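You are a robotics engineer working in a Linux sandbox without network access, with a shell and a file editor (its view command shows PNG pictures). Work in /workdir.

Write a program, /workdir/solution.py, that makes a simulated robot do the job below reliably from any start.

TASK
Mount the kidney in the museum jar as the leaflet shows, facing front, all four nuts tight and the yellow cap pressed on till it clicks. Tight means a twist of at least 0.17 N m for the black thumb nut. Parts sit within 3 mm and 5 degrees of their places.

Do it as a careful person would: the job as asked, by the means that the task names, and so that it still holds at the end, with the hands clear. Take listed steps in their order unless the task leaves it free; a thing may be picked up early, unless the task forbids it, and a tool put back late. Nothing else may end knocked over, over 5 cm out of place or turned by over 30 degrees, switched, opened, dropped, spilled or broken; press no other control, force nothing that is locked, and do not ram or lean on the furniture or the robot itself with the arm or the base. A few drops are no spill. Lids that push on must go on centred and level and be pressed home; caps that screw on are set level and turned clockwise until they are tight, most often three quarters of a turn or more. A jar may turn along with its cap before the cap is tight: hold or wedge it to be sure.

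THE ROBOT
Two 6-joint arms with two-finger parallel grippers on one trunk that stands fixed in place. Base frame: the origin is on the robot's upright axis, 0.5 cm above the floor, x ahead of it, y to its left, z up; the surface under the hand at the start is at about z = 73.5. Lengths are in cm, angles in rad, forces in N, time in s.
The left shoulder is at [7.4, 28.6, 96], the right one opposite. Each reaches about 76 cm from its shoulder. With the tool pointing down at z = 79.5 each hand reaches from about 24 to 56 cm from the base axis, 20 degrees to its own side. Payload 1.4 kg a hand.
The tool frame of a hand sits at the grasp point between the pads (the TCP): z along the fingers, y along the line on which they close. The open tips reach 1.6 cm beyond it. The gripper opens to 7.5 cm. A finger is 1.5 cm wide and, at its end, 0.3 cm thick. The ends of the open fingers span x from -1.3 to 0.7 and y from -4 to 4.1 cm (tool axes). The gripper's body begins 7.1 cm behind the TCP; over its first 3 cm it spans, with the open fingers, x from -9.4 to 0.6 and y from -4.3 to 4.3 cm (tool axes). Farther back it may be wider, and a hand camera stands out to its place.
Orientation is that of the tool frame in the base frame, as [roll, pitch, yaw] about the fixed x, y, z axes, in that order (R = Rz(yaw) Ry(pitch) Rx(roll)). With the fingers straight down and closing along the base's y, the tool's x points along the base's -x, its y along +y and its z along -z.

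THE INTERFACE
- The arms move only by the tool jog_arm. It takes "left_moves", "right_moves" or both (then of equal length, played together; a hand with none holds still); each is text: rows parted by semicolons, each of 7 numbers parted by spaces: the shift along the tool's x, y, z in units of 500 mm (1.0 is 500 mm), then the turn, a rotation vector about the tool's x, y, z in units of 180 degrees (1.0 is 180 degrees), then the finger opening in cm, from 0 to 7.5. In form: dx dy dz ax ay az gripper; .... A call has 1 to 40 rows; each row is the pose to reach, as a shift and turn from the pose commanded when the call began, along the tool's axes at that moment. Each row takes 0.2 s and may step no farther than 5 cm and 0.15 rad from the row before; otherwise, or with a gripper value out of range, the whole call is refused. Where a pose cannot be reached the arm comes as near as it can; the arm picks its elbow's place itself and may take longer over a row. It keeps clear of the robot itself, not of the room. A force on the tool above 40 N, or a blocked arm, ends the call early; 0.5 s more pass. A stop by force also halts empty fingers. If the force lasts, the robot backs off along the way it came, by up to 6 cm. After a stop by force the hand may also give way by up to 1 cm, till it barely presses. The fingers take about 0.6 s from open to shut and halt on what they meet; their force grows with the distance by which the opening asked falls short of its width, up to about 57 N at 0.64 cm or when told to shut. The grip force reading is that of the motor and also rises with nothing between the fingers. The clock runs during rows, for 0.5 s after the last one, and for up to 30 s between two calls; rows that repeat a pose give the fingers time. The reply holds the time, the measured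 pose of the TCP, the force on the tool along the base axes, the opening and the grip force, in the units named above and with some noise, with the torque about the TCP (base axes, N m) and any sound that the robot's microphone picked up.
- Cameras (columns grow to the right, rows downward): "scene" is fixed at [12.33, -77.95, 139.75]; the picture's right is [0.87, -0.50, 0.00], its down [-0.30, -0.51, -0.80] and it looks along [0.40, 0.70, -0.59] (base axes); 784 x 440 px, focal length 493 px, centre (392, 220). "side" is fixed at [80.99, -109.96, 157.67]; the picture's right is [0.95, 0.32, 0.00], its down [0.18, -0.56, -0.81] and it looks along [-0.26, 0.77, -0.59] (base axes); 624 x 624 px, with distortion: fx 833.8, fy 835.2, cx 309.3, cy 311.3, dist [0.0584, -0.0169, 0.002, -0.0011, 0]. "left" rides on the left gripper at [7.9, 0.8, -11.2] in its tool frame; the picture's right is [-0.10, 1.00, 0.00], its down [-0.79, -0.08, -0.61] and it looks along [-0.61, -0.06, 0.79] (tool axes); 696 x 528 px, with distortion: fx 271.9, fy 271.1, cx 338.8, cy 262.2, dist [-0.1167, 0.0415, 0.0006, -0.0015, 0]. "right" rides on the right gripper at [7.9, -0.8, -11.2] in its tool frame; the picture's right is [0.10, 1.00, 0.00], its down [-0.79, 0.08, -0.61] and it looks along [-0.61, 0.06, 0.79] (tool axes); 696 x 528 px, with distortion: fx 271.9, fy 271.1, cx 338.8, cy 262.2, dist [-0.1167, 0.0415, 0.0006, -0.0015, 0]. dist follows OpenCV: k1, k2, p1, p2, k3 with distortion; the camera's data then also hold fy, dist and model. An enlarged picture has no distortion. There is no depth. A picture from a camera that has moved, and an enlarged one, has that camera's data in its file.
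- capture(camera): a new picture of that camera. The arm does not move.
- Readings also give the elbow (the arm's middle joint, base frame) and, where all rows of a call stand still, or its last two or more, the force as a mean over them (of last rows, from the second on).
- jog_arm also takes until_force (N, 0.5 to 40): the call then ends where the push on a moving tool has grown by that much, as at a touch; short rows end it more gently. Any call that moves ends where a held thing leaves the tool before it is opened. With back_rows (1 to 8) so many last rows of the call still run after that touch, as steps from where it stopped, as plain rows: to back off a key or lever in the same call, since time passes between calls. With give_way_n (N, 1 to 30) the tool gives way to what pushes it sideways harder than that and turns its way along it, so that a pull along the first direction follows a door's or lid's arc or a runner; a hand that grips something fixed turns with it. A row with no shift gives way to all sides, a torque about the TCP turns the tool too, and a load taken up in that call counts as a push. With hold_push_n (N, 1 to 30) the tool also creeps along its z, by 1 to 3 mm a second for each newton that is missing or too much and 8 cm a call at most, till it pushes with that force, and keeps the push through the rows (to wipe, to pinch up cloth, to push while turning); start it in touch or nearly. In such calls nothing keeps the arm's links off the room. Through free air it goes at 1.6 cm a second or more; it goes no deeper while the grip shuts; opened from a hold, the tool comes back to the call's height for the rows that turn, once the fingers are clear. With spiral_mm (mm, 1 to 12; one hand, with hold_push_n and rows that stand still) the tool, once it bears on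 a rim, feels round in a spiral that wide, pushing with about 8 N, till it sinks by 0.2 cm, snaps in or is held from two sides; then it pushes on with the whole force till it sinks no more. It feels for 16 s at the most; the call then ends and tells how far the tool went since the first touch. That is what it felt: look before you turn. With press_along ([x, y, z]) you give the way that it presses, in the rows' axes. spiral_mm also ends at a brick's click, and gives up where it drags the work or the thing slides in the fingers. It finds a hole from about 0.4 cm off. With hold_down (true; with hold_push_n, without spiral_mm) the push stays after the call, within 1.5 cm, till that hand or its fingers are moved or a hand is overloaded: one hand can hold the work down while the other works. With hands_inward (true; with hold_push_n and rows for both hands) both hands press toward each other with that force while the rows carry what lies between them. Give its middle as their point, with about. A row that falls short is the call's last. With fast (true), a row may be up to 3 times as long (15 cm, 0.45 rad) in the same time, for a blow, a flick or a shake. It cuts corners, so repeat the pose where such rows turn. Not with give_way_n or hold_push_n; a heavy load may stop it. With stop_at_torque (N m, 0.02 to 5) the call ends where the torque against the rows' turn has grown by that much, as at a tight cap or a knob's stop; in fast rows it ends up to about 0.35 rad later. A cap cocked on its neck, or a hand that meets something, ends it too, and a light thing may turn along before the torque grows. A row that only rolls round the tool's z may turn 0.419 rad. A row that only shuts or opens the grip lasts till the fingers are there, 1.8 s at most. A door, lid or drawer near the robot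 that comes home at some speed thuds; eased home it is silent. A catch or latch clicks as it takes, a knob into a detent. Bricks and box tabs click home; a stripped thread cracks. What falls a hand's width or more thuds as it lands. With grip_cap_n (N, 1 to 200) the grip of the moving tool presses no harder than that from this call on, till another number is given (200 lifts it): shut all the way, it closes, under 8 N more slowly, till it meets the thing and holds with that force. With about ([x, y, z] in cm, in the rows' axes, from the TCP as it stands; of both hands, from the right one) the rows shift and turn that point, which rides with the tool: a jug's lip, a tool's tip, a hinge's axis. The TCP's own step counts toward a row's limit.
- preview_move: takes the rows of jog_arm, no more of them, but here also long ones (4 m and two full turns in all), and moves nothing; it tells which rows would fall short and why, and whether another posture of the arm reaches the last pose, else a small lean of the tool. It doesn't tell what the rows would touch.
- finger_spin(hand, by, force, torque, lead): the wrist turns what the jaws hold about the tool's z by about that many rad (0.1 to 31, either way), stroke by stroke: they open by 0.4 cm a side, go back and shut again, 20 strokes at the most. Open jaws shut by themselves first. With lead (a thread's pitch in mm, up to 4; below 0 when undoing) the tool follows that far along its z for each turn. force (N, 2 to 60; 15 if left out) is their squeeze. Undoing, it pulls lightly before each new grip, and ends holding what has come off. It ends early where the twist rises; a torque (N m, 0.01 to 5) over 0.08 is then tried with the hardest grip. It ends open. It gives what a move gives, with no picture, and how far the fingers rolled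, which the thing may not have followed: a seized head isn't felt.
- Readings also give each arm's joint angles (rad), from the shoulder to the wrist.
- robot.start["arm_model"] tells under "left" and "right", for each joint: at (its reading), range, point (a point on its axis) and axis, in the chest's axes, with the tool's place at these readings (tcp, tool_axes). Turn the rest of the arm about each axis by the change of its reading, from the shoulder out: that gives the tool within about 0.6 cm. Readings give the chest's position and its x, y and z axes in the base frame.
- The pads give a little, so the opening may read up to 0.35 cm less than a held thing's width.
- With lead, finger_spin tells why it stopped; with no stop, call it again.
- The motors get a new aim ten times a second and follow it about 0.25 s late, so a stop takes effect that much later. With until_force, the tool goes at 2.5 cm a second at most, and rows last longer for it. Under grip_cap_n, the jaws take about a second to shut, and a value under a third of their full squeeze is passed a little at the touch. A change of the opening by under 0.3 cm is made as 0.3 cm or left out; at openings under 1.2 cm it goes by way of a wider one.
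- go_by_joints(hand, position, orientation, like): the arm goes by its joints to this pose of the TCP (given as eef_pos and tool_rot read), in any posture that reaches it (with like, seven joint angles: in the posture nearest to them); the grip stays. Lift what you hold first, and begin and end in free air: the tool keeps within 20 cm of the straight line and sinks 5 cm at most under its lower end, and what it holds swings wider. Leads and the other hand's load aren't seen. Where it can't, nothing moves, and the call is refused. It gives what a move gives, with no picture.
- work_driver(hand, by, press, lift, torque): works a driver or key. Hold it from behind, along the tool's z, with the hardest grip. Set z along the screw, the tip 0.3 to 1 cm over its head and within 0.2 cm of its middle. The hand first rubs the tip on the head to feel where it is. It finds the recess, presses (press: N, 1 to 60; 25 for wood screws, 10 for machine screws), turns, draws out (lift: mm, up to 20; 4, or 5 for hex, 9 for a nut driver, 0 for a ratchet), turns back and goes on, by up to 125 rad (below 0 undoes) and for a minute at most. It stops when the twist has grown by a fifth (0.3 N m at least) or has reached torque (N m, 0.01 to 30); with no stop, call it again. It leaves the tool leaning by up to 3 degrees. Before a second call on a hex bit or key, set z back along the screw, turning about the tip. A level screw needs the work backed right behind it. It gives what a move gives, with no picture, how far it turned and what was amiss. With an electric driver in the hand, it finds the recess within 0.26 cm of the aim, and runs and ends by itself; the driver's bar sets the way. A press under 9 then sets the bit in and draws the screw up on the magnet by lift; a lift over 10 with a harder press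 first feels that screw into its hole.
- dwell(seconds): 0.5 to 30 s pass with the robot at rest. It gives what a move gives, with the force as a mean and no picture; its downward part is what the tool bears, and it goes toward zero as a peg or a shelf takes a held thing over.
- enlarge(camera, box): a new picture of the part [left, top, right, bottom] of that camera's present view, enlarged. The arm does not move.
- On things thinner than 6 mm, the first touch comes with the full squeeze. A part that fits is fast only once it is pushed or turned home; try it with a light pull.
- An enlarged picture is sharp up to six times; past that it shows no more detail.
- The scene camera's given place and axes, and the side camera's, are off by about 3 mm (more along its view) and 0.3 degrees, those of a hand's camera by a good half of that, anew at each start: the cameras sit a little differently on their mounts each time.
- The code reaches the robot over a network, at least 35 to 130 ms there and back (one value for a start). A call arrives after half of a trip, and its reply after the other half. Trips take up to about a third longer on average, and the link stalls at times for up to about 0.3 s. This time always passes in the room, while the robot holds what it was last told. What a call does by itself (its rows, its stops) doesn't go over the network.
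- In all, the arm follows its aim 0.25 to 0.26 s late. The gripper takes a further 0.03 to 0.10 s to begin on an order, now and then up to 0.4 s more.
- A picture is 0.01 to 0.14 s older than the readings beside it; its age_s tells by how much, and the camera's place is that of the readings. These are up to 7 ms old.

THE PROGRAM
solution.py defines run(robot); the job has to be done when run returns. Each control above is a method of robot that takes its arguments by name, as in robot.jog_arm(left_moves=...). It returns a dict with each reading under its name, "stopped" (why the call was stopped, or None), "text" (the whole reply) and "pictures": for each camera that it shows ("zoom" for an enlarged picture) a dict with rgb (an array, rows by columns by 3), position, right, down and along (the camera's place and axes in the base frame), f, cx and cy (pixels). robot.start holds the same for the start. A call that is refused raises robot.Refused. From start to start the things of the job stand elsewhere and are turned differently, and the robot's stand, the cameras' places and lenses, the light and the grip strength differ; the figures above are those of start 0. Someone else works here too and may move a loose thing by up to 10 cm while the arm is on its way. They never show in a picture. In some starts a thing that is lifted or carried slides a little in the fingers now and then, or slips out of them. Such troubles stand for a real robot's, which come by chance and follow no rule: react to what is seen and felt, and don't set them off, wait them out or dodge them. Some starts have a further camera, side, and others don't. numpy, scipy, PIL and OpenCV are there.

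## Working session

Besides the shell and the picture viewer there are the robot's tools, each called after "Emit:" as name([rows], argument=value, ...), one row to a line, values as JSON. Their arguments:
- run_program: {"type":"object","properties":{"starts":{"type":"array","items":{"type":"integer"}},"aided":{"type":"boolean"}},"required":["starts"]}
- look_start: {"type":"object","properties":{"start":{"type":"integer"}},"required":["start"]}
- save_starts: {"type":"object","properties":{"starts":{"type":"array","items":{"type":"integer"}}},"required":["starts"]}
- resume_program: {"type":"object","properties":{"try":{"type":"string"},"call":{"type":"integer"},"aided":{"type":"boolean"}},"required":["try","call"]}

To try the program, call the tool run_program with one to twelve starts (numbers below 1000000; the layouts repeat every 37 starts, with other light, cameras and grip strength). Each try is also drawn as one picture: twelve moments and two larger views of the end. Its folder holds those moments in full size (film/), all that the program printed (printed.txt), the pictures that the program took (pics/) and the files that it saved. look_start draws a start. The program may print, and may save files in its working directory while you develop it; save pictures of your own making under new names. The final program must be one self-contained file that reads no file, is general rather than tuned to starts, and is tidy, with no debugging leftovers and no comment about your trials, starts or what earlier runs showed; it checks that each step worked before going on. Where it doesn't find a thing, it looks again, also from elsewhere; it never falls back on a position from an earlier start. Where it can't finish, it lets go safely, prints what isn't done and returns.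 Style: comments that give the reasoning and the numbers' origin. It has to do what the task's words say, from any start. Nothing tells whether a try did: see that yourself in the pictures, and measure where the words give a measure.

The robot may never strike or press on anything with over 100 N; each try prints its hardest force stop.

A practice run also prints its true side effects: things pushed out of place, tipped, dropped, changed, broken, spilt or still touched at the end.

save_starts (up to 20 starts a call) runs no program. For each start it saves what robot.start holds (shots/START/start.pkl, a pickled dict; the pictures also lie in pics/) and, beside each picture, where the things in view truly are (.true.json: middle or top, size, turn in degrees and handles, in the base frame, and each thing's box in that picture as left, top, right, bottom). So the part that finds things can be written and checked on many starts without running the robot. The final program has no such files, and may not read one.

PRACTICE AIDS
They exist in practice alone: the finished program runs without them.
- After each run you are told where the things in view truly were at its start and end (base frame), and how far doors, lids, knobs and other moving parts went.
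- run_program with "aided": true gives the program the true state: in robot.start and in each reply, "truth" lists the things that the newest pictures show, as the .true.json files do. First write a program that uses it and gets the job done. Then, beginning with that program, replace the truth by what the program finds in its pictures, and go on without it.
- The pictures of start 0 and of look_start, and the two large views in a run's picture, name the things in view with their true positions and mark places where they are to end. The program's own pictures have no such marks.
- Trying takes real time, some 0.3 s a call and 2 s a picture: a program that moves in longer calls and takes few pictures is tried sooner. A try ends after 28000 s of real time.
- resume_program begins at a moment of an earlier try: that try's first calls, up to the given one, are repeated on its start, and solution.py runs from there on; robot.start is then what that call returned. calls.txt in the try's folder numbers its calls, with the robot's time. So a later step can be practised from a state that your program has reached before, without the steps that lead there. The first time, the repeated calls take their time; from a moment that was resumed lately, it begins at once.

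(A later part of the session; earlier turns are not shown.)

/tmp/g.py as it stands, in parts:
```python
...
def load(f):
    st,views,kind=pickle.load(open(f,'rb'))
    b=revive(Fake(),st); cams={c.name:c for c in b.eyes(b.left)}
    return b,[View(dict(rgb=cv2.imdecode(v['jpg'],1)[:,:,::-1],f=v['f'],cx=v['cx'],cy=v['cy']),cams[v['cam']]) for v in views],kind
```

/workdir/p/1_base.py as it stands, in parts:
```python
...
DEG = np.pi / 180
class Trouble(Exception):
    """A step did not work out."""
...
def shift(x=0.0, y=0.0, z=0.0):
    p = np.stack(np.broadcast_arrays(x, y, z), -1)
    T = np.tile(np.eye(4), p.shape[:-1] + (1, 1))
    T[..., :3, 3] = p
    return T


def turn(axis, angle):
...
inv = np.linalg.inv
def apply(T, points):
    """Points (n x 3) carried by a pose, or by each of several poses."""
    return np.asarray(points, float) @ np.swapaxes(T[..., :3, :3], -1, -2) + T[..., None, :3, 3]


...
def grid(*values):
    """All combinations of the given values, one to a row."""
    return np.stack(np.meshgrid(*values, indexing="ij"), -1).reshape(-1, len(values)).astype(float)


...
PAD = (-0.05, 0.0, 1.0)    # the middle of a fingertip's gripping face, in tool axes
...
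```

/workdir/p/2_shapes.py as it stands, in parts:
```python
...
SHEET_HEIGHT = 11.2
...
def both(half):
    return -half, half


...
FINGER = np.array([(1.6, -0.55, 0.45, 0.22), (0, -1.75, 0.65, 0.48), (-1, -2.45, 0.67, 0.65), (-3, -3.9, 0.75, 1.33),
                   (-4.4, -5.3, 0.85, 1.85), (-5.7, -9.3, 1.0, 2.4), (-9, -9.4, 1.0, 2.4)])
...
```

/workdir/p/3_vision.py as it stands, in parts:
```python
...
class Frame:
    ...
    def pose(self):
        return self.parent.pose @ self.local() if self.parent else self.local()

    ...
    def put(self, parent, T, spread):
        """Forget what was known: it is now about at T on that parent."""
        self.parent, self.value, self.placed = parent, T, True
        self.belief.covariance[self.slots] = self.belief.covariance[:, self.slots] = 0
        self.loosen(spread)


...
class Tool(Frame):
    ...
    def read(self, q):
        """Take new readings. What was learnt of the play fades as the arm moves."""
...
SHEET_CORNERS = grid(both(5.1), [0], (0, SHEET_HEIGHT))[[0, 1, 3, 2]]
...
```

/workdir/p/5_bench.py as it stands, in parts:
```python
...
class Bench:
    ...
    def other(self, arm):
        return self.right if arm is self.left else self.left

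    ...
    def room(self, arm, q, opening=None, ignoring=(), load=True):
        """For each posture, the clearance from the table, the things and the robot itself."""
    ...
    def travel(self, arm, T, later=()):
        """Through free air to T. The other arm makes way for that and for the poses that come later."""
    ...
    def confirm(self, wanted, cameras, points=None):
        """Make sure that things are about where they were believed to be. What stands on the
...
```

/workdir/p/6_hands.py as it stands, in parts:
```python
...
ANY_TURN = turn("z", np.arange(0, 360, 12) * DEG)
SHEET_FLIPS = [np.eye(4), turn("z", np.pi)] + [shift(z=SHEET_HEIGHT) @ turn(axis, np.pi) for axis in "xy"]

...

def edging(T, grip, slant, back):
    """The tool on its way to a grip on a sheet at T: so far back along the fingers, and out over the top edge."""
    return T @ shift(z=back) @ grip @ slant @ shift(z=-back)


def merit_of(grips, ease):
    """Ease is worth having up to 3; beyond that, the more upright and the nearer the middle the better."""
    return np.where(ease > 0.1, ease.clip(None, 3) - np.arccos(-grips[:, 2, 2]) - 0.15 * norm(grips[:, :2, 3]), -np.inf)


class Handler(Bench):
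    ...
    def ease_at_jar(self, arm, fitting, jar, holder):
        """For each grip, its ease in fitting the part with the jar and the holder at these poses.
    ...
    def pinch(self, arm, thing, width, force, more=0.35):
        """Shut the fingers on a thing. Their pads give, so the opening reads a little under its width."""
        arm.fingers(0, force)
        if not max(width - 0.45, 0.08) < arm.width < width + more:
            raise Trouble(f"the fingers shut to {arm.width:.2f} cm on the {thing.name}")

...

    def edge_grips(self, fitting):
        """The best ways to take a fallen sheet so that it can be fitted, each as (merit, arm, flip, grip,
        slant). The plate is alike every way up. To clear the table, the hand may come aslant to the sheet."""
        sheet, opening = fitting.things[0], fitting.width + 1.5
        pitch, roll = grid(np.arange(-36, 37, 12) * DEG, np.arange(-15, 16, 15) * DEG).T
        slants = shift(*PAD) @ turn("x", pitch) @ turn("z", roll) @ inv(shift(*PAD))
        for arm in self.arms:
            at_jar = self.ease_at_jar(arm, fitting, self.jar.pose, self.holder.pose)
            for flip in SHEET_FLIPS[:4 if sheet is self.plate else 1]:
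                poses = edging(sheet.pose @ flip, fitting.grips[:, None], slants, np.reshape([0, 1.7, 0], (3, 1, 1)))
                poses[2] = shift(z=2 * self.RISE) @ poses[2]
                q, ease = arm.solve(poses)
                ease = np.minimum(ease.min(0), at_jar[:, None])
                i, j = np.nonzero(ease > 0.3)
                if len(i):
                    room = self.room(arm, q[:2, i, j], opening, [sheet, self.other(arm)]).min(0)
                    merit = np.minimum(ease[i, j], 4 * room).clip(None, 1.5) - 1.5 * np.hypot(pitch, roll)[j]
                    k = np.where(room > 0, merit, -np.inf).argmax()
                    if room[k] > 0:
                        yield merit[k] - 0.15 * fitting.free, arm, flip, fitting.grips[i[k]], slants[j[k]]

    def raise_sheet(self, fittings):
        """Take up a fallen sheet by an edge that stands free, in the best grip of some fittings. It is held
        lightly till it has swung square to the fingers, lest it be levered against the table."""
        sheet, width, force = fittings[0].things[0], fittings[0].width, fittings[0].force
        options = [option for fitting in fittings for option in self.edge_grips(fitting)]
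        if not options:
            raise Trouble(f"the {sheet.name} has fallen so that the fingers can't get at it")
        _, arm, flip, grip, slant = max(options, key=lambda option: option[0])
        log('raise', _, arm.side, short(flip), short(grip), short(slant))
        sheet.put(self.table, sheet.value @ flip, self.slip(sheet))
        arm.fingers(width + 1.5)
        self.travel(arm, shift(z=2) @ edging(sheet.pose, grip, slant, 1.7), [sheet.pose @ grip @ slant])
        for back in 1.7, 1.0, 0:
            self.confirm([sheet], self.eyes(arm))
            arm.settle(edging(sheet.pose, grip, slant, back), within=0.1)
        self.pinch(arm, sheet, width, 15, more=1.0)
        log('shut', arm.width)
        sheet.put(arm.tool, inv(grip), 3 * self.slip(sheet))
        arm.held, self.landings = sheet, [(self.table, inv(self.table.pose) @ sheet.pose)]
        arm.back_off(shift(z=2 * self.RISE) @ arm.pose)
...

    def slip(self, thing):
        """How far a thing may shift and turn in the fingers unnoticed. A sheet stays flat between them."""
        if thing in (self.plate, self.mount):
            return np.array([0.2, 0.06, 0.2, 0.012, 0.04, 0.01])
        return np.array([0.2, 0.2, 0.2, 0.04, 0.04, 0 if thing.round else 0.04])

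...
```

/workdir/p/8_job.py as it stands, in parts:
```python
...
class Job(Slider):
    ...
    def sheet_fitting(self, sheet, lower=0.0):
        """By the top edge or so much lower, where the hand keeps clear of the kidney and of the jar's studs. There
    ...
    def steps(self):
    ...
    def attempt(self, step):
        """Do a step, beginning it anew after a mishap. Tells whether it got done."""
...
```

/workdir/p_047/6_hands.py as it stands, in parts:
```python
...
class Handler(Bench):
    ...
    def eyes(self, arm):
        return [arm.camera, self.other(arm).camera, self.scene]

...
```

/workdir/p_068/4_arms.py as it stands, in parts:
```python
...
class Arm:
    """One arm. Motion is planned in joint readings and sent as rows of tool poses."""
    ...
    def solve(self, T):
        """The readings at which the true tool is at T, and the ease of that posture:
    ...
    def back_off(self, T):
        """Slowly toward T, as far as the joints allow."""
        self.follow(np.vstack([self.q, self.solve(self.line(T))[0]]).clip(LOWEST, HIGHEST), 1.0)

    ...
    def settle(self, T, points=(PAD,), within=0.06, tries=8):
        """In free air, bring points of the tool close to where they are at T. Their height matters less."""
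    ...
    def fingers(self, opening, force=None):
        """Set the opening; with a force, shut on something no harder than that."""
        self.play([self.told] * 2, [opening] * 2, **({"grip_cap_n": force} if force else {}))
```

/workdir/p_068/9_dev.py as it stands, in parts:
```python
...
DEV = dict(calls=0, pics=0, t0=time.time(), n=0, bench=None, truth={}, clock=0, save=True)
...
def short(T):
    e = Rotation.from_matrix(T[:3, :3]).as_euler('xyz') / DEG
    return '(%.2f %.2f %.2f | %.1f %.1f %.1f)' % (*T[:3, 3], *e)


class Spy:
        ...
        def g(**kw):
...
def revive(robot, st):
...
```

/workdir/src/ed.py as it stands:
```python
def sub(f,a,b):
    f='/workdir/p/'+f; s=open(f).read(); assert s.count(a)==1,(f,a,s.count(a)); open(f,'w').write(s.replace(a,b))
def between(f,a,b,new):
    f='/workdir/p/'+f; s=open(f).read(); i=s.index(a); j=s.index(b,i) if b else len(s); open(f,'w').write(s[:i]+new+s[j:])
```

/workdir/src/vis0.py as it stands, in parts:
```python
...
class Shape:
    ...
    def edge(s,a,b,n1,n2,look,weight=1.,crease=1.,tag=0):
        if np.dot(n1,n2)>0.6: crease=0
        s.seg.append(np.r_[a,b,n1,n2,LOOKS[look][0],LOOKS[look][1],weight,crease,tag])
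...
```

```bash
cd /workdir && cat /tmp/b.py /tmp/h.py /tmp/g.py; ls /tmp/lie_*; for s in 143 145 147 149; do echo == $s; ./L 070.$s 'TROUBLE' 'guess' 200 | grep -B1 -m1 "can't get at\|can't find"; done; ./L 070.145 'STEP 2' 'guess|lower|inspect|slide' 160 | head -40
```

```text
exec(open('/tmp/g.py').read())
for k in 0,1:
 for s in range(1,24,2):
  f='/tmp/lie_%d_%d.pkl'%(s,k)
  if not os.path.exists(f) or s==3 or (s,k)==(9,0): continue
  b,_,_=load(f); sheet=(b.plate,b.mount)[k]
  if k: b.plate.placed=False
  t0=time.time()
  o=[x for l in (0,1.5,3) for x in b.edge_grips(b.sheet_fitting(sheet,l))]
  print(s,k,'%.1fs'%(time.time()-t0),len(o),end=' ')
  if o: m,arm,flip,grip,sl=max(o,key=lambda x:x[0]); print('%.2f'%m,arm.side,short(grip),short(sl)[-16:],end='')
  print()
print(resource.getrusage(resource.RUSAGE_SELF).ru_maxrss//1024)
import sys,glob,warnings,os; warnings.simplefilter('ignore')
os.chdir('/tmp')
exec(''.join(open(f).read() for f in sorted(glob.glob('/workdir/p/[1-9]*.py'))))
exec(open('/tmp/h.py').read())
class Fake:
    start=None; Refused=Exception
def load(f):
    st,views,kind=pickle.load(open(f,'rb'))
    b=revive(Fake(),st); cams={c.name:c for c in b.eyes(b.left)}
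    return b,[View(dict(rgb=cv2.imdecode(v['jpg'],1)[:,:,::-1],f=v['f'],cx=v['cx'],cy=v['cy']),cams[v['cam']]) for v in views],kind
/tmp/lie_11_0.pkl
/tmp/lie_11_1.pkl
/tmp/lie_13_0.pkl
/tmp/lie_15_0.pkl
/tmp/lie_15_1.pkl
/tmp/lie_17_0.pkl
/tmp/lie_17_1.pkl
/tmp/lie_19_0.pkl
/tmp/lie_19_1.pkl
/tmp/lie_1_0.pkl
/tmp/lie_1_1.pkl
/tmp/lie_21_0.pkl
/tmp/lie_21_1.pkl
/tmp/lie_23_0.pkl
/tmp/lie_23_1.pkl
/tmp/lie_3_0.pkl
/tmp/lie_3_1.pkl
/tmp/lie_5_0.pkl
/tmp/lie_5_1.pkl
/tmp/lie_7_0.pkl
/tmp/lie_7_1.pkl
/tmp/lie_9_0.pkl
/tmp/lie_9_1.pkl
== 143
[222 424s] o034 1.1s l:0.75 r:0.69 s:0.71 kidney (44.40 26.45 3.24 | 100.1 8.6 -162.1) d0.02
[222 425s] TROUBLE the kidney mount has fallen so that the fingers can't get at it
== 145
[316 636s] o052 2.6s r:-0.03 s:-0.08 gasket (87.11 -24.53 0.86 | 0.0 0.1 -110.0) d0.00
[316 636s] TROUBLE I can't find the gasket
== 147
[171 345s] o032 1.6s l:0.96 r:0.54 s:0.97 blue p (71.87 11.29 2.15 | -89.9 -22.2 94.8) d0.01
[171 346s] TROUBLE the blue plate has fallen so that the fingers can't get at it
== 149
[102 183s] o021 0.4s l:0.92 r:0.90 s:0.96 blue p (72.10 26.73 0.35 | 86.5 0.7 -53.3) d0.01
[102 184s] TROUBLE the blue plate has fallen so that the fingers can't get at it
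[42 86s] ===== STEP 2 the blue plate in the rear groove clock 39.1 MB 226
[42 110s] plan holder -8.519537562192475 1.7555623899582846 (array([-2., 6., 64.]), 'left', '(5.54 -2.88 3.30 | 180.0 43.0 -41.0)')
[46 119s] o010 1.4s l:0.86/0.74/0.74 holder (59.79 31.25 -0.00 | 0.0 0.0 -122.0) d0.07; blue p (-0.01 3.63 0.78 | 0.2 -0.0 -0.1) d0.00; kidney (-0.02 -2.38 0.78
[49 123s] o011 1.0s l:0.86/0.72/0.73 holder (59.77 31.24 -0.00 | -0.0 0.0 -121.9) d0.02; blue p (-0.01 3.63 0.78 | 0.2 -0.0 -0.1) d0.00; kidney (-0.02 -2.38 0.7
[54 127s] o012 0.7s l:0.82/0.76/0.73 holder (59.76 31.23 -0.00 | -0.0 0.0 -121.9) d0.02; blue p (-0.01 3.63 0.78 | 0.2 -0.0 -0.1) d0.00; kidney (-0.02 -2.37 0.7
[58 130s] o013 0.5s l:0.81/0.76/0.75 holder (59.75 31.23 -0.00 | -0.0 0.0 -121.9) d0.01; blue p (-0.01 3.62 0.78 | 0.2 -0.0 -0.1) d0.00; kidney (-0.03 -2.37 0.7
[82 160s] o014 5.0s r:0.87/0.80/0.47 l:0.85/0.43/0.79 holder (58.26 37.14 -0.00 | 0.0 -0.0 -57.8) d0.09; blue p (-0.01 3.63 0.78 | 0.1 -0.0 -0.1) d0.01; kidney 
[88 172s] o015 3.5s l:0.85/0.53/0.73 r:0.89/0.81/0.46 holder (58.23 37.06 -0.00 | 0.0 -0.0 -58.2) d0.09; blue p (-0.01 3.63 0.78 | 0.1 -0.0 -0.1) d0.00; kidney 
[88 172s] plan holder 1.483109421100201 1.7555623899582846 False
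[88 172s] grip left 2.72316076840329 (3.32 0.00 10.96 | 180.0 75.0 180.0)
[91 195s] TROUBLE there is no clear way for the left arm
[102 210s] o016 0.5s l:0.96 r:0.98 s:0.98 gasket (40.53 30.60 1.40 | 0.0 0.0 -109.0) d0.01
[106 214s] o017 0.9s l:0.86/0.86/0.72 r:0.90/0.74/0.73 s:0.91/0.95/0.80 holder (58.27 37.10 -0.00 | 0.0 0.0 -58.2) d0.06; blue p (-0.02 3.64 0.78 | 0.1 -0.0 -0.
[109 216s] o018 0.5s l:0.77 r:0.80 jar (52.16 6.07 0.00 | 0.0 0.0 -94.1) d0.03
[113 220s] o019 0.8s l:0.83 r:0.96 s:0.85 lid (59.03 -26.96 0.00 | 0.0 -0.0 -92.2) d0.01
[113 220s] grip left 2.732024861465714 (3.32 0.00 10.96 | 180.0 75.0 180.0)
[118 226s] o020 0.8s l:0.85/0.97/0.52 holder (58.24 37.11 -0.00 | 0.0 0.0 -58.1) d0.02; blue p (-0.02 3.64 0.78 | 0.1 -0.0 -0.1) d0.00; kidney (-0.02 -2.36 0.78
[121 231s] o021 2.3s l:0.85/0.97/0.54 holder (58.24 37.11 -0.00 | 0.0 0.0 -58.1) d0.01; blue p (-0.02 3.64 0.78 | 0.1 -0.0 -0.1) d0.00; kidney (-0.02 -2.36 0.78
[130 259s] shut 0.42
[139 279s] o022 1.3s l:0.94/0.72 r:0.95/0.71 s:0.88/0.79 blue p (11.46 -0.02 -0.36 | -179.9 -75.0 179.8) d0.17; jar (52.05 5.98 0.00 | 0.0 0.0 -94.0) d0.15
[145 289s] o023 3.2s l:0.94/0.57 r:0.94/0.72 s:0.91/0.82 blue p (11.47 -0.02 -0.38 | -179.8 -75.0 179.8) d0.02; jar (52.05 5.98 0.00 | 0.0 0.0 -94.0) d0.00
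[163 316s] o024 6.2s l:0.75/0.73 r:0.79/0.47 s:0.83/0.69 jar (52.07 5.98 0.00 | -0.0 0.0 -94.1) d0.02; blue p (-0.04 1.94 2.10 | 0.1 -1.4 -0.2) d0.11
[163 316s] ===== STEP 3 the kidney mount in the front groove clock 193.5 MB 226
[163 317s] grip left 3.011036208046086 (2.35 0.00 11.06 | 180.0 69.0 180.0)
[171 327s] o025 0.6s l:0.76/0.75 holder (58.09 36.99 -0.00 | 0.0 0.0 -58.0) d0.04; kidney (-0.02 -2.36 0.78 | 1.8 0.0 -0.0) d0.00
[175 330s] o026 0.2s l:0.90/0.73 holder (58.07 36.96 -0.00 | 0.0 0.0 -57.9) d0.04; kidney (-0.02 -2.36 0.78 | 1.8 0.0 -0.0) d0.00
[184 336s] shut 0.42
[188 341s] < jog_arm None ['heard: thud']
[188 341s] TROUBLE test drop
[189 342s] < dwell None ['heard: thud']
[194 350s] o027 4.5s l:0.92/0.24 r:0.86/0.08 s:0.91/0.03 holder (58.05 37.00 -0.00 | 0.0 0.0 -58.0) d0.05; kidney (-0.02 -2.36 0.78 | 1.8 0.0 -0.0) d0.01
[200 366s] o028 6.8s l:-0.01 r:0.01 s:-0.01 gasket (40.41 30.56 1.40 | 0.0 0.0 -109.0) d0.00
[204 372s] o029 0.7s l:0.88 r:0.89 s:0.92 holder (58.07 37.00 -0.00 | 0.0 0.0 -58.0) d0.04
[207 422s] o030 0.4s l:0.78 r:0.78 jar (52.10 5.95 0.00 | 0.0 0.0 -94.0) d0.03
[211 426s] o031 1.2s l:0.84 r:0.96 s:0.86 lid (58.96 -27.05 0.00 | 0.0 -0.0 -92.1) d0.03
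[219 446s] o032 8.9s l:-0.01 r:-0.06 s:-0.05 gasket (84.09 -27.86 1.41 | 1.2 -0.3 -60.0) d0.00
[223 455s] o033 6.0s l:-0.04 r:-0.05 s:-0.04 gasket (86.03 -32.45 1.05 | 0.2 -0.1 -45.0) d0.00
[227 464s] o034 6.2s l:-0.03 r:-0.03 s:-0.05 gasket (85.95 -26.86 0.48 | 0.0 -0.0 -135.0) d0.00
[231 474s] o035 7.0s l:-0.03 r:-0.03 s:-0.02 gasket (79.10 -27.29 0.56 | -0.0 -0.0 -20.0) d0.00
[235 483s] o036 5.1s l:-0.06 r:-0.04 s:-0.05 gasket (85.40 -32.90 0.71 | -0.1 -0.0 -130.0) d0.00
```

```bash
cd /workdir && cat p/7_slide.py
```

```text
# ---------------------------------------------------------------------------
# Sliding things on the table. The wrists bend too little to take the sheets
# from any side, so the holder, and at times the jar, is turned toward the arm
# first, and afterwards put back.
# ---------------------------------------------------------------------------

def slid(T, steps):
    """A pose on the table after steps of x, y and yaw."""
    x, y, yaw = np.moveaxis(steps, -1, 0)
    return shift(x, y) @ T @ turn("z", yaw)


def slide_between(A, B):
    return np.concatenate([(B - A)[..., :2, 3], wrap(yaw_of(B) - yaw_of(A))[..., None]], -1)


ARC = np.array([1, 1, 7])      # weighs such a step: a turn counts as its arc at the edge of the holder or jar


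@dataclass
class Hold:
    grips: np.ndarray      # tool poses on the thing, at several leans
    width: float           # of the thing between the fingers
    approach: np.ndarray   # the shift from which they come
    drawback: float        # what it costs in merit, being less firm than others


class Slider(Handler):
    def __init__(self, robot):
        super().__init__(robot)
        self.homes = {}        # where the things that get slid have to end
        self.sliding = None    # the one that is being slid just now

    def holds(self, thing):
        """The ways to hold a thing for sliding it."""
        if thing is self.jar:      # across the flange
            places = [(6.7, 0, 13.75, 0, 3.0, 0)]
        else:                      # across a front block, or aslant across one or two, to clear the kidney
            places = [(5, -3.4, 2.6, 0, 2.76, 0), (5, -2.41, 2.6, 49, 4.2, 0), (5.16, -3.4, 2.6, 25, 3.25, 0.8)]
        for x, y, z, slant, width, drawback in places:
            for side in -1, 1:
                way = shift(side * x, y, z) @ turn("z", (90 + side * slant) * DEG)
                approach = shift(z=2) if thing is self.jar else way @ shift(-2, 0, 1.2) @ inv(way)
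                yield Hold(way @ leaning(0, np.arange(22, 62, 3) * DEG), width, approach, drawback)

    def space(self, thing, poses):
        """For each of some poses of a thing, its clearance from the other things."""
        points = apply(poses, thing.shape.points)
        return np.min([box_distance(apply(inv(t.pose), points), t.shape.boxes).min(-1)
                       for t in self.things if t.known and thing not in t.chain()], 0)

    def lay_anew(self, fitting):
        """Where no grip does both to take a flat part and to fit it, lay the part near by, where one does."""
        thing, options = fitting.things[0], []
        if thing.parent is not self.table or self.best_grip(fitting)[0] > 0.3:
            return
        now, steps = thing.value, grid(np.arange(-20, 21, 2), np.arange(-24, 25, 3), np.arange(-60, 61, 20) * DEG)
        goals = slid(shift(z=-now[2, 3]) @ thing.pose, steps[norm(steps * ARC).argsort()])
        goals = goals[(self.space(thing, goals) > 2) & self.on_top(goals[:, :2, 3])]
        for arm in self.arms:
            ease = self.ease_of_taking(arm, thing, fitting)
            grip = fitting.grips[ease.argmax()]
            for goal in goals[(arm.solve(goals @ grip)[1] > 2 * self.EASY) & (ease.max() > 0.1)][:100]:
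                thing.value = inv(self.table.pose) @ goal
                if self.ease_of_taking(arm, thing, replace(fitting, grips=grip[None])) > 0.8 * min(ease.max(), 1):
                    options.append((min(self.best_grip(fitting)[0], 2.5) + min(ease.max(), 1), arm, grip, thing.value))
            thing.value = now
        if options:
            _, arm, grip, T = max(options, key=lambda option: option[0])
            log('lay anew', arm.side, short(now), short(T), len(options))
            self.take_up(arm, thing, grip, fitting)
            self.landings = [(self.table, T)]
            self.set_down(arm)
            self.confirm([thing], self.eyes(arm))

    def plan_slide(self, thing, goals, merits, least):
        """The step to the best of some goals that a hand can slide a thing to with at least so much ease,
        with that arm and its hold."""
        steps, family, options = slide_between(thing.pose, goals), self.family(thing), []
        for hold in self.holds(thing):
            for arm in self.arms:
                at_first = np.min([self.comfort(arm, thing.pose @ T @ hold.grips, hold.width + 0.7, [thing])
                                   for T in (np.eye(4), hold.approach)], 0)
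                usable = hold.grips[(at_first > 0.4) & (arm.solve(thing.pose @ hold.grips)[1] > least)]
                at_last = arm.solve(goals[:, None] @ usable)[1]
                options += [(merits[i] + 0.1 * min(ease.max(), at_first.max(), 3) - hold.drawback, steps[i], arm, hold,
                             usable[ease > least]) for i, ease in enumerate(at_last) if (ease > least).any()]
        for _, step, arm, hold, usable in sorted(options, key=lambda option: -option[0]):
            path, opening = slid(thing.pose, np.linspace(step, 0, 5)), hold.width + 0.7
            space = self.space(thing, path)
            if space.min() < min(space[-1] - 0.01, 1.0):
                continue
            ease = self.comfort(arm, thing.pose @ usable, opening, [thing])
            for T in path[0] @ hold.approach, *path:
                left = ease > 0.4
                ease[left] = np.minimum(ease[left], self.comfort(arm, T @ usable[left], opening, family, 0.5))
            if ease.max() > 0.4:
                return step, arm, usable[ease.argmax()], hold.width, hold.approach
        return None

    def drag(self, arm, thing, width, step):
        """Shut the fingers on a thing and move it by a step. The soft arm has to be told ahead of where it is."""
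        start, on_tool = thing.pose, inv(arm.pose) @ thing.pose
        length, told, riding = norm(step * ARC), 0, on_tool

        def gone(T):
            return (slide_between(start, T) * ARC) @ unit(step * ARC)

        if thing is self.jar:      # the inner finger may meet the top of a groove's rib, 0.6 cm before the flange
            self.pinch(arm, thing, width, 50, more=0.75)
        else:
            self.pinch(arm, thing, width, 20)
        for second_go in False, True:
            if second_go:          # the grip yields by up to 10 degrees: see by how much, and make up for it
                thing.may_slide(0.7)
                self.look(self.eyes(arm)[::-1], self.family(thing))
                riding = inv(arm.pose) @ thing.pose
            # A lead of 2.5 cm is more than twice what the jar takes: then the thing is up against something.
            while gone(thing.pose) < length - 0.2 and told < gone(arm.pose @ on_tool) + 2.5:
                stride = np.clip(length - gone(thing.pose), 0.25, 0.6)
                T = slid(start, step * (told + stride) / length) @ inv(on_tool)
                if arm.solve(T)[1] < 0.05:
                    break
                told += stride
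                arm.kick(T)
                thing.value = slid(thing.value, slide_between(thing.pose, arm.pose @ riding))
                log('slide %.1f %.1f of %.1f' % (told, gone(thing.pose), length), short(inv(start) @ arm.pose @ on_tool), arm.width, arm.torque)

    def slide(self, thing, step, arm, grip, width, approach):
        """Go to a thing, slide it by a step, let go and see where it has got to."""
        way_in = arm.solve(arm.line(thing.pose @ grip, thing.pose @ approach @ grip))[0]
        arm.fingers(max(width + 1.5, width + 0.7, key=lambda opening: self.room(arm, way_in, opening).min()))
        self.travel(arm, thing.pose @ approach @ grip, slid(thing.pose, np.linspace(0, step, 3)) @ grip)
        arm.settle(thing.pose @ approach @ grip, within=0.2)
        self.confirm([thing], [arm.camera])
        for share in 1, 0.5, 0:
            T = shift(*approach[:3, 3] * share) @ grip
            arm.glide(thing.pose @ T, 0.5)
            self.look([arm.camera], self.family(thing))
            arm.settle(thing.pose @ T, within=0.12, tries=4)
        self.sliding = thing
        self.drag(arm, thing, width, step)
        arm.back_off(arm.pose)
        arm.fingers(max(width, arm.width) + 0.6)
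        arm.back_off(thing.pose @ approach @ inv(thing.pose) @ arm.pose)
        thing.may_slide(0.5)
        self.confirm([thing], self.eyes(arm))
        self.sliding = None

    def slide_to_best(self, thing, goals, merit):
        """Slide a thing till none of the goals has much more merit than where it stands."""
        merits = np.concatenate([merit(goals[i:i + 60]) for i in range(0, len(goals), 60)])      # lots spare memory
        for _ in range(4):
            better = merits > merit(thing.pose) + 0.7
            choice = thing, goals[better], merits[better]
            plan = better.any() and (self.plan_slide(*choice, 1.5) or self.plan_slide(*choice, 0.5))
            log('plan', thing.name, merit(thing.pose), merits.max(), plan and (plan[0] * [1, 1, 57.3], plan[1].side, short(plan[2])))
            if not plan:
                break
            self.slide(thing, *plan)

    def round_home(self, thing, distance, angle):
        """Poses within these limits of where a thing stood. The jar is only turned: held by
        its top, it would tip sooner than slide."""
        x, y, _ = slide_between(self.homes[thing], thing.pose)
        places = ([x], [y]) if thing is self.jar else [np.linspace(-distance, distance, 9)] * 2
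        steps = grid(*places, np.arange(-angle, angle + 1, 4) * DEG)
        return slid(self.homes[thing], steps[(norm(steps[:, :2]) <= distance) | (thing is self.jar)])

    def bring_in_reach(self, thing, ease_at, distance, angle):
        """Move a thing, as little as will do and within these limits, to where the work on it is easy."""
        def merit(poses):
            ease, step = ease_at(poses), slide_between(self.homes[thing], poses)
            too_far = (abs(step[..., 2]) / DEG - angle).clip(0, None)
            return 2.5 * np.tanh(ease.clip(0, None) / 1.2) + ease.clip(None, 0) - 0.1 * norm(step * ARC) - 0.3 * too_far
        self.slide_to_best(thing, self.round_home(thing, distance, angle), merit)

    def far(self, thing, poses):
        """Things may end 5 cm and 30 degrees from where they stood: the share of that which poses take up."""
        step = slide_between(self.homes[thing], poses)
        return np.maximum(norm(step[..., :2]) / 5, abs(step[..., 2]) / (30 * DEG))

    def put_back(self, thing):
        if self.far(thing, thing.pose) > 0.6:
            self.slide_to_best(thing, self.round_home(thing, 4, 24), lambda poses: -2 * self.far(thing, poses))
        if self.far(thing, thing.pose) > 0.92:
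            raise Trouble(f"I can't get the {thing.name} back to its place")
```

```bash
cd /workdir && sed -n 248,262p runs/070_start146/calls.txt; ls runs/070_start146/film; cat > /tmp/c.py <<'E'
exec(open('/tmp/g.py').read())
for k in 0,1:
 for s in range(1,24,2):
  f='/tmp/lie_%d_%d.pkl'%(s,k)
  if not os.path.exists(f): continue
  b,_,_=load(f); sheet=(b.plate,b.mount)[k]
  T=sheet.value; c=apply(T,SHEET_CORNERS)
  print(k,s,'mid',c.mean(0).round(1),'corner z',c[:,2].round(1),'front up %.2f'%-T[2,1],'top dir %.0f'%(np.arctan2(T[1,2],T[0,2])/DEG), 'holder',short(b.holder.value))
E
python3 /tmp/c.py
```

```text
248 295.6 s jog_arm
249 296.7 s jog_arm
250 298.3 s jog_arm
251 300.4 s jog_arm
252 305.9 s jog_arm
253 309.1 s jog_arm
254 311.4 s jog_arm
255 312.5 s jog_arm
256 313.5 s jog_arm
257 314.5 s jog_arm
258 316.4 s jog_arm
259 318.6 s dwell
260 320.0 s jog_arm
261 324.2 s jog_arm
262 325.1 s go_by_joints
00_0s.png
01_23s.png
02_54s.png
03_76s.png
04_100s.png
05_128s.png
06_150s.png
07_187s.png
08_237s.png
09_295s.png
10_370s.png
11_436s.png
0 1 mid [67.3 21.7  2. ] corner z [3.8 0.5 0.3 3.5] front up -0.96 top dir 19 holder (57.42 17.50 -0.00 | 0.0 -0.0 -65.9)
0 3 mid [64.4 24.   8.2] corner z [ 4.2  3.2 12.2 13.1] front up 0.47 top dir -55 holder (64.00 20.88 0.00 | 0.0 -0.0 -64.3)
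0 5 mid [51.5 28.3  6.3] corner z [11.9  0.7  0.7 11.9] front up -0.00 top dir -170 holder (48.85 25.76 -0.00 | 0.0 -0.0 -52.0)
0 7 mid [72.  25.4  2.1] corner z [0.3 3.9 3.9 0.3] front up -0.95 top dir -155 holder (63.18 20.91 0.00 | 0.0 -0.0 -66.0)
0 9 mid [63.  26.2  6.2] corner z [11.3  0.2  1.1 12.2] front up 0.03 top dir -34 holder (64.61 28.30 0.00 | 0.0 -0.0 -52.1)
0 11 mid [64.1 16.8  0.7] corner z [0.3 1.2 1.2 0.3] front up 1.00 top dir -178 holder (52.94 16.35 -0.00 | 0.0 0.0 -89.3)
0 13 mid [58.9 23.2  8.3] corner z [13.   3.6  3.6 13.1] front up -0.54 top dir 28 holder (59.14 22.83 -0.00 | 0.0 -0.0 -63.0)
0 15 mid [75.9 19.9  8. ] corner z [ 0.8 10.6 15.2  5.3] front up -0.17 top dir -33 holder (72.00 17.44 0.00 | 0.0 -0.0 -49.7)
0 17 mid [62.8 38.1  0.3] corner z [0.4 0.4 0.1 0.2] front up 1.00 top dir 101 holder (60.44 23.11 -0.00 | 0.0 -0.0 -69.2)
0 19 mid [56.2 38.8  5.1] corner z [ 0.   0.  10.2 10.2] front up -0.01 top dir 104 holder (58.47 23.35 0.00 | 0.0 0.0 -76.2)
0 21 mid [60.5 16.8  6.4] corner z [ 0.8 12.  12.   0.8] front up -0.00 top dir 132 holder (56.86 17.49 0.00 | 0.0 -0.0 -83.2)
0 23 mid [75.3 23.5  0.6] corner z [0.2 1.2 1.  0. ] front up 1.00 top dir -110 holder (66.09 11.02 -0.00 | 0.0 -0.0 -70.9)
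1 1 mid [47.6 13.   1.9] corner z [2.4 2.7 1.3 1. ] front up -0.99 top dir -155 holder (57.37 17.66 -0.00 | 0.0 0.0 -65.7)
1 3 mid [51.1 19.2  2.7] corner z [-2.9 -1.7  8.4  7.2] front up -0.07 top dir -122 holder (62.45 22.14 -0.00 | 0.0 -0.0 -64.9)
1 5 mid [42.4 20.6  3.6] corner z [3.7 3.4 3.4 3.7] front up -1.00 top dir -140 holder (49.54 25.62 0.00 | 0.0 -0.0 -52.3)
1 7 mid [56.1 30.   5.5] corner z [ 1.  -0.  10.1 11.1] front up -0.05 top dir 116 holder (63.21 20.88 0.00 | 0.0 -0.0 -66.0)
1 9 mid [57.  22.7  2.9] corner z [3.8 2.1 2.  3.7] front up -0.99 top dir -144 holder (64.37 28.19 -0.00 | 0.0 -0.0 -51.4)
1 11 mid [45.1 18.   3.1] corner z [3.3 4.4 2.8 1.7] front up -0.98 top dir 115 holder (52.63 16.36 -0.00 | 0.0 0.0 -89.1)
1 15 mid [69.3 16.6  6.4] corner z [ 0.8 12.  12.   0.8] front up -0.05 top dir -139 holder (71.87 17.60 -0.00 | 0.0 -0.0 -49.2)
1 17 mid [49.9 19.   1.9] corner z [2.4 2.7 1.4 1.1] front up -0.99 top dir -155 holder (60.72 23.17 -0.00 | 0.0 -0.0 -69.1)
1 19 mid [47.8 18.1  2. ] corner z [1.8 2.2 2.2 1.8] front up -1.00 top dir -169 holder (58.48 23.43 0.00 | 0.0 0.0 -76.2)
1 21 mid [43.3 19.2  2.1] corner z [1.9 1.9 2.3 2.3] front up -1.00 top dir 168 holder (56.53 17.45 -0.00 | 0.0 0.0 -83.1)
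1 23 mid [63.3 12.3  7.5] corner z [ 0.7 11.4 14.3  3.6] front up -0.05 top dir 119 holder (66.48 11.13 0.00 | 0.0 -0.0 -70.7)
```

View /workdir/runs/070_start146/film.png

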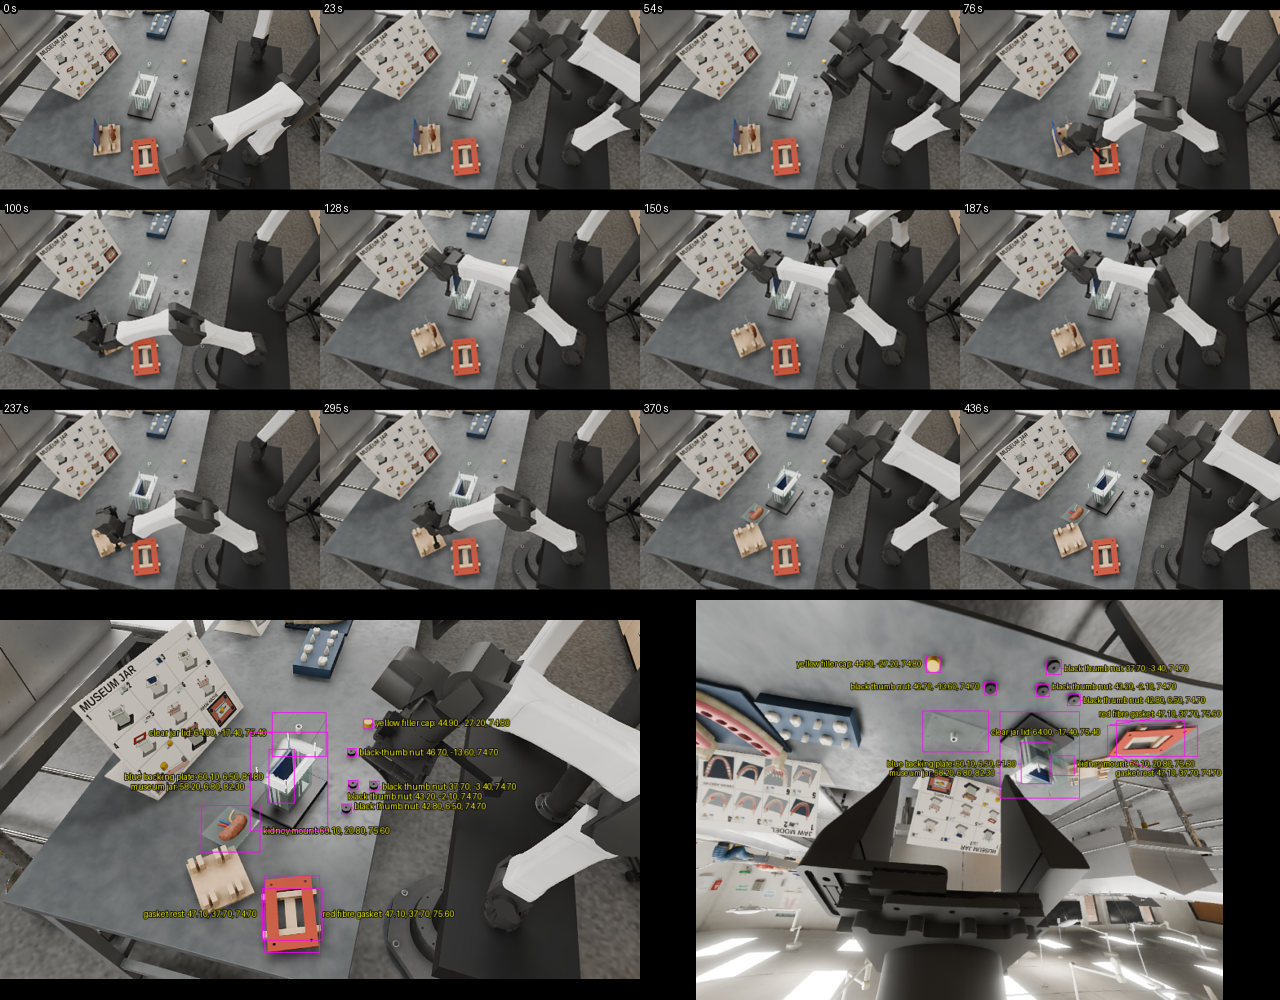

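```bash
cd /workdir && for r in 030_start14 045_start49 047_start89 058_start102 058_start104 058_start96 060_start109 062_start120 064_start139 064_start140 070_start146 070_start147; do echo "== $r"; grep -E "shut|left the tool|inspect|lower" runs/$r/log.txt | grep -v "^.\{0,16\} *<" | grep -B1 "TROUBLE" | sed 's/  */ /g' | cut -c1-70; done; grep -n "^FINGER" -A4 p/2_shapes.py; grep -n "def distance" -A8 p/2_shapes.py
```

```text
== 030_start14
[933 937s] lower 10.40 [ 0.01 -0.02 10.51 -0.04 0.13 0.03]
[934 938s] TROUBLE the left arm was stopped: stopped in row 2 (left ha
[995 990s] shut 0.43
[996 991s] TROUBLE the left arm was stopped: stopped in row 6 (left ha
== 045_start49
[76 284s] TROUBLE the fingers shut to 0.00 cm on the jar
[155 462s] TROUBLE the fingers shut to 0.00 cm on the jar
[238 632s] TROUBLE the fingers shut to 0.00 cm on the jar
[283 734s] TROUBLE the left arm stopped in row 2 (left hand): the held
== 047_start89
[178 269s] shut 0.43
[182 276s] TROUBLE the left arm stopped in row 5 (left hand): the held
== 058_start102
[66 172s] TROUBLE the left arm stopped in row 2 (left hand): the held 
== 058_start104
[153 297s] lower 3.20 [ 0.08 0.05 3.31 -0.05 -0.08 0.01]
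[154 299s] TROUBLE the left arm stopped in row 2 (left hand): the held
== 058_start96
[140 273s] shut 0.43
[144 280s] TROUBLE the left arm stopped in row 6 (left hand): the held
== 060_start109
[185 348s] shut 0.43
[186 350s] TROUBLE the left arm stopped in row 6 (left hand): the held
--
[369 548s] shut 2.45
[373 559s] TROUBLE the left arm stopped in row 4 (left hand): the held
== 062_start120
[200 330s] lower 9.20 [-0.06 -0.09 8.76 -0.27 0.14 -0. ]
[201 331s] TROUBLE the left arm stopped in row 2 (left hand): the held
== 064_start139
[67 215s] TROUBLE the left arm stopped in row 2 (left hand): the held 
== 064_start140
[108 256s] shut 0.42
[110 261s] TROUBLE the left arm stopped in row 4 (left hand): the held
== 070_start146
[250 461s] shut 0.43
[258 476s] TROUBLE the left arm stopped in row 2 (left hand): the held
== 070_start147
[134 286s] shut 0.42
[136 292s] TROUBLE the left arm stopped in row 10 (left hand): the hel
192:FINGER = np.array([(1.6, -0.55, 0.45, 0.22), (0, -1.75, 0.65, 0.48), (-1, -2.45, 0.67, 0.65), (-3, -3.9, 0.75, 1.33),
193-                   (-4.4, -5.3, 0.85, 1.85), (-5.7, -9.3, 1.0, 2.4), (-9, -9.4, 1.0, 2.4)])
194-
195-
196-def finger_outline(opening):
79:    def distance(self, points):
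80-        """From each point to the nearest solid, or a little less."""
81-        return np.min([(points @ planes[:, :3].T + planes[:, 3]).max(-1) for planes in self.solids], 0)
82-
83-    def box(self, x, y, z):
84-        """Room that the thing takes up. Returns the corners; points every 1.5 cm mark the box's edges."""
85-        self.boxes = np.vstack([self.boxes, [np.sort([x, y, z])]])
86-        points = grid(*[np.linspace(a, b, int(abs(b - a) / 1.5) + 2) for a, b in (x, y, z)])
87-        on_faces = sum(np.isin(points[:, i], ends) for i, ends in enumerate((x, y, z)))
```

```bash
cd /workdir && cat src/ed.py && python3 - <<'E'
import sys; sys.path.insert(0,'src')
from ed import *
between('6_hands.py','    def edge_grips(self, fitting):','    def slip(self, thing):','''    def edge_grips(self, fitting):
        """The ways in reach to take a fallen sheet so that it can be fitted, each as (merit, arm, flip, grip,
        slant). The plate is alike every way up. To clear the table, the hand may come aslant to the sheet."""
        sheet = fitting.things[0]
        pitch, roll = grid(np.arange(-40, 41, 8) * DEG, np.arange(-15, 16, 15) * DEG).T
        slants = shift(*PAD) @ turn("x", pitch) @ turn("z", roll) @ inv(shift(*PAD))
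        for arm in self.arms:
            at_jar = self.ease_at_jar(arm, fitting, self.jar.pose, self.holder.pose)
            for flip in SHEET_FLIPS[:4 if sheet is self.plate else 1]:
                poses = edging(sheet.pose @ flip, fitting.grips[:, None] @ slants, np.reshape([0, 1.7, 0], (3, 1, 1)))
                poses[2] = shift(z=2 * self.RISE) @ poses[2]
                ease = np.minimum(arm.solve(poses)[1].min(0), at_jar[:, None])
                merit = ease.clip(None, 1.5) - 1.5 * np.hypot(pitch, roll) - 0.15 * fitting.free
                yield from ((merit[i, j], arm, flip, fitting.grips[i], slants[j]) for i, j in np.argwhere(ease > 0.3))

    def raise_sheet(self, fittings):
        """Take up a fallen sheet by an edge that stands free, in the best grip of some fittings. It is held
        lightly till it has swung square to the fingers, lest it be levered against the table."""
        sheet, width, force = fittings[0].things[0], fittings[0].width, fittings[0].force
        options = [option for fitting in fittings for option in self.edge_grips(fitting)]
        for _, arm, flip, grip, slant in sorted(options, key=lambda option: -option[0]):
            tool, opening = astride(grip @ slant)
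            postures = arm.solve(edging(sheet.pose @ flip, tool, np.array([0, 1.7])))[0]
            if opening < 3.5 and self.room(arm, postures, opening, [self.other(arm)]).min() > 0.05:
                break
        else:
            raise Trouble(f"the {sheet.name} has fallen so that the fingers can't get at it")
        log('raise', _, arm.side, short(flip), short(grip), short(slant), opening)
        sheet.put(self.table, sheet.value @ flip, self.slip(sheet))
        arm.fingers(opening)
        self.travel(arm, shift(z=2) @ edging(sheet.pose, tool, 1.7), [sheet.pose @ tool])
        for back in 1.7, 1.0, 0:
            self.confirm([sheet], self.eyes(arm))
            arm.settle(edging(sheet.pose, tool, back), within=0.1)
        self.pinch(arm, sheet, width, 15, more=opening)
        log('shut', arm.width)
        sheet.put(arm.tool, inv(grip), 3 * self.slip(sheet))
        arm.held, self.landings = sheet, [(self.table, inv(self.table.pose) @ sheet.pose)]
        arm.back_off(shift(z=2 * self.RISE) @ arm.pose)
        self.pinch(arm, sheet, width, force)
        log('shut', arm.width)
        self.confirm([sheet], self.eyes(arm))
        log('in hand', short(inv(sheet.value)))

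''')
between('6_hands.py','def edging(','def merit_of(','''def edging(T, tool, back):
    """A tool on its way to its pose on a sheet at T: so far back along the fingers, and out over the top edge."""
    return T @ shift(z=back) @ tool @ shift(z=-back)


def astride(tool):
    """Centre a tool that comes aslant to a sheet on what lies between its fingers.
    Returns it with the opening that leaves 3 mm a side."""
    x, y, z = apply(inv(tool), SHEET_FACES).T
    least, most = (np.interp(-z, -FINGER[:, 0], FINGER[:, i]) for i in (1, 2))
    y = y[(z < FINGER[0, 0] + 0.15) & (least - 0.15 < x) & (x < most + 0.15)]
    return tool @ shift(0, (y.min() + y.max()) / 2), max(np.ptp(y) + 0.6, 1.6)


''')
sub('6_hands.py','SHEET_FLIPS =','SHEET_FACES = grid(np.linspace(-5.1, 5.1, 41), both(0.23), SHEET_HEIGHT - np.arange(0, 6, 0.25))\nSHEET_FLIPS =')
E
cat > /tmp/b.py <<'E'
exec(open('/tmp/g.py').read())
class Done(Exception): pass
def stop(*a,**k): raise Done()
Arm.fingers=stop
def log(*a): print(*a,end=' ')
for k in 1,0:
 for s in range(1,24,2):
  f='/tmp/lie_%d_%d.pkl'%(s,k)
  if not os.path.exists(f) or s==3 or (s,k)==(9,0): continue
  b,_,_=load(f); sheet=(b.plate,b.mount)[k]
  if k: b.plate.placed=False
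  t0=time.time(); print(s,k,end=' ')
  try: b.raise_sheet([b.sheet_fitting(sheet,l) for l in (0,1.5,3)])
  except (Done,Trouble) as e: pass
  print('%.1fs'%(time.time()-t0))
print(resource.getrusage(resource.RUSAGE_SELF).ru_maxrss//1024)
E
python3 /tmp/b.py | sed 's/  */ /g' | cut -c1-200
```

```text
def sub(f,a,b):
    f='/workdir/p/'+f; s=open(f).read(); assert s.count(a)==1,(f,a,s.count(a)); open(f,'w').write(s.replace(a,b))
def between(f,a,b,new):
    f='/workdir/p/'+f; s=open(f).read(); i=s.index(a); j=s.index(b,i) if b else len(s); open(f,'w').write(s[:i]+new+s[j:])
1 1 raise 0.0815925250611152 left (0.00 0.00 0.00 | 0.0 0.0 0.0) (0.59 0.00 11.16 | 180.0 63.0 180.0) (-0.00 0.63 0.23 | 39.0 9.6 -11.6) 2.709059012013052 1.3s
5 1 raise 0.0815925250611152 left (0.00 0.00 0.00 | 0.0 0.0 0.0) (3.46 0.00 11.30 | 180.0 54.0 180.0) (-0.00 0.63 0.23 | 39.0 9.6 -11.6) 2.5705268917209207 0.9s
7 1 TROUBLE the kidney mount has fallen so that the fingers can't get at it 0.5s
9 1 TROUBLE the kidney mount has fallen so that the fingers can't get at it 0.8s
11 1 raise -0.03891899665214632 right (0.00 0.00 0.00 | 0.0 0.0 0.0) (2.48 -0.00 10.96 | 180.0 75.0 -0.0) (-0.00 -0.63 0.23 | -39.0 9.6 11.6) 3.4914815261899856 2.3s
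15 1 raise 1.2 left (0.00 0.00 0.00 | 0.0 0.0 0.0) (-5.25 0.00 11.06 | 180.0 69.0 180.0) (0.00 0.00 0.00 | 0.0 0.0 0.0) 1.6 0.6s
17 1 raise 0.5716814692820413 left (0.00 0.00 0.00 | 0.0 0.0 0.0) (2.49 0.00 11.34 | 180.0 51.0 180.0) (0.00 0.41 0.09 | 24.0 0.0 0.0) 2.0656256218600575 1.0s
19 1 raise 0.6258291172793893 right (0.00 0.00 0.00 | 0.0 0.0 0.0) (-2.46 -0.00 11.30 | 180.0 54.0 -0.0) (-0.00 -0.26 0.04 | -15.5 4.1 14.4) 1.7050039864944115 1.1s
21 1 TROUBLE the kidney mount has fallen so that the fingers can't get at it 2.1s
23 1 raise 1.2 left (0.00 0.00 0.00 | 0.0 0.0 0.0) (-5.27 0.00 11.01 | 180.0 72.0 180.0) (0.00 0.00 0.00 | 0.0 0.0 0.0) 1.6 0.5s
1 0 TROUBLE the blue plate has fallen so that the fingers can't get at it 2.5s
5 0 raise 1.2 left (0.00 0.00 11.20 | 180.0 0.0 0.0) (-4.01 0.00 11.46 | 180.0 42.0 180.0) (0.00 0.00 0.00 | 0.0 0.0 0.0) 1.6 1.2s
7 0 TROUBLE the blue plate has fallen so that the fingers can't get at it 4.8s
11 0 TROUBLE the blue plate has fallen so that the fingers can't get at it 10.1s
13 0 raise 1.2 left (0.00 0.00 11.20 | 180.0 0.0 180.0) (-5.30 0.00 10.86 | 180.0 81.0 180.0) (0.00 0.00 0.00 | 0.0 0.0 0.0) 1.6 1.2s
15 0 raise -0.3684074749388848 left (0.00 0.00 0.00 | 0.0 0.0 180.0) (-5.30 0.00 7.75 | 180.0 87.0 180.0) (-0.00 -0.63 0.23 | -39.0 9.6 11.6) 2.750353119420612 1.2s
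17 0 TROUBLE the blue plate has fallen so that the fingers can't get at it 11.1s
19 0 raise 0.9905604897606803 left (0.00 0.00 0.00 | 0.0 0.0 180.0) (2.37 0.00 11.11 | 180.0 66.0 180.0) (0.00 0.14 0.01 | 8.0 0.0 0.0) 1.6 1.3s
21 0 raise 1.2 left (0.00 0.00 0.00 | 0.0 0.0 0.0) (3.35 0.00 11.06 | 180.0 69.0 180.0) (0.00 0.00 0.00 | 0.0 0.0 0.0) 1.6 1.3s
23 0 TROUBLE the blue plate has fallen so that the fingers can't get at it 2.3s
136
```

```bash
cd /workdir && cat t6.py; ls runs/070_start141/*.pkl | grep cp_; cat > t11.py <<'E'
import warnings; warnings.simplefilter('ignore')
def run(robot):
    b = revive(robot, '/workdir/runs/070_start141/cp_raise239.pkl'); b.fell_at = b.mount.pose[:2, 3]; DEV['step'] = 2
    for name, step in list(b.steps())[3:6]:
        if not b.attempt(step): print('FAILED', name); break
E
./mk t11.py
```

```text
import warnings; warnings.simplefilter('ignore')
_kick = Arm.kick
def kick(s, T, force=(0,0,0)):
    r = _kick(s, T, force); log('   kick', r*1000, 'trim', s.trim[0]*1000); return r
Arm.kick = kick
_tie = Arm.tie
def tie(s):
    a = s.told - s.q; _tie(s); log('   tie', a*1000, (s.told - s.q)*1000, s.adrift)
Arm.tie = tie
def run(robot):
    b=part(robot,11,12,'/workdir/runs/062_start121/cp_11.pkl')
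runs/070_start141/cp_02.pkl
runs/070_start141/cp_03.pkl
runs/070_start141/cp_drop.pkl
runs/070_start141/cp_raise239.pkl
runs/070_start141/cp_raise288.pkl
runs/070_start141/cp_raise336.pkl
runs/070_start141/cp_raise384.pkl
```

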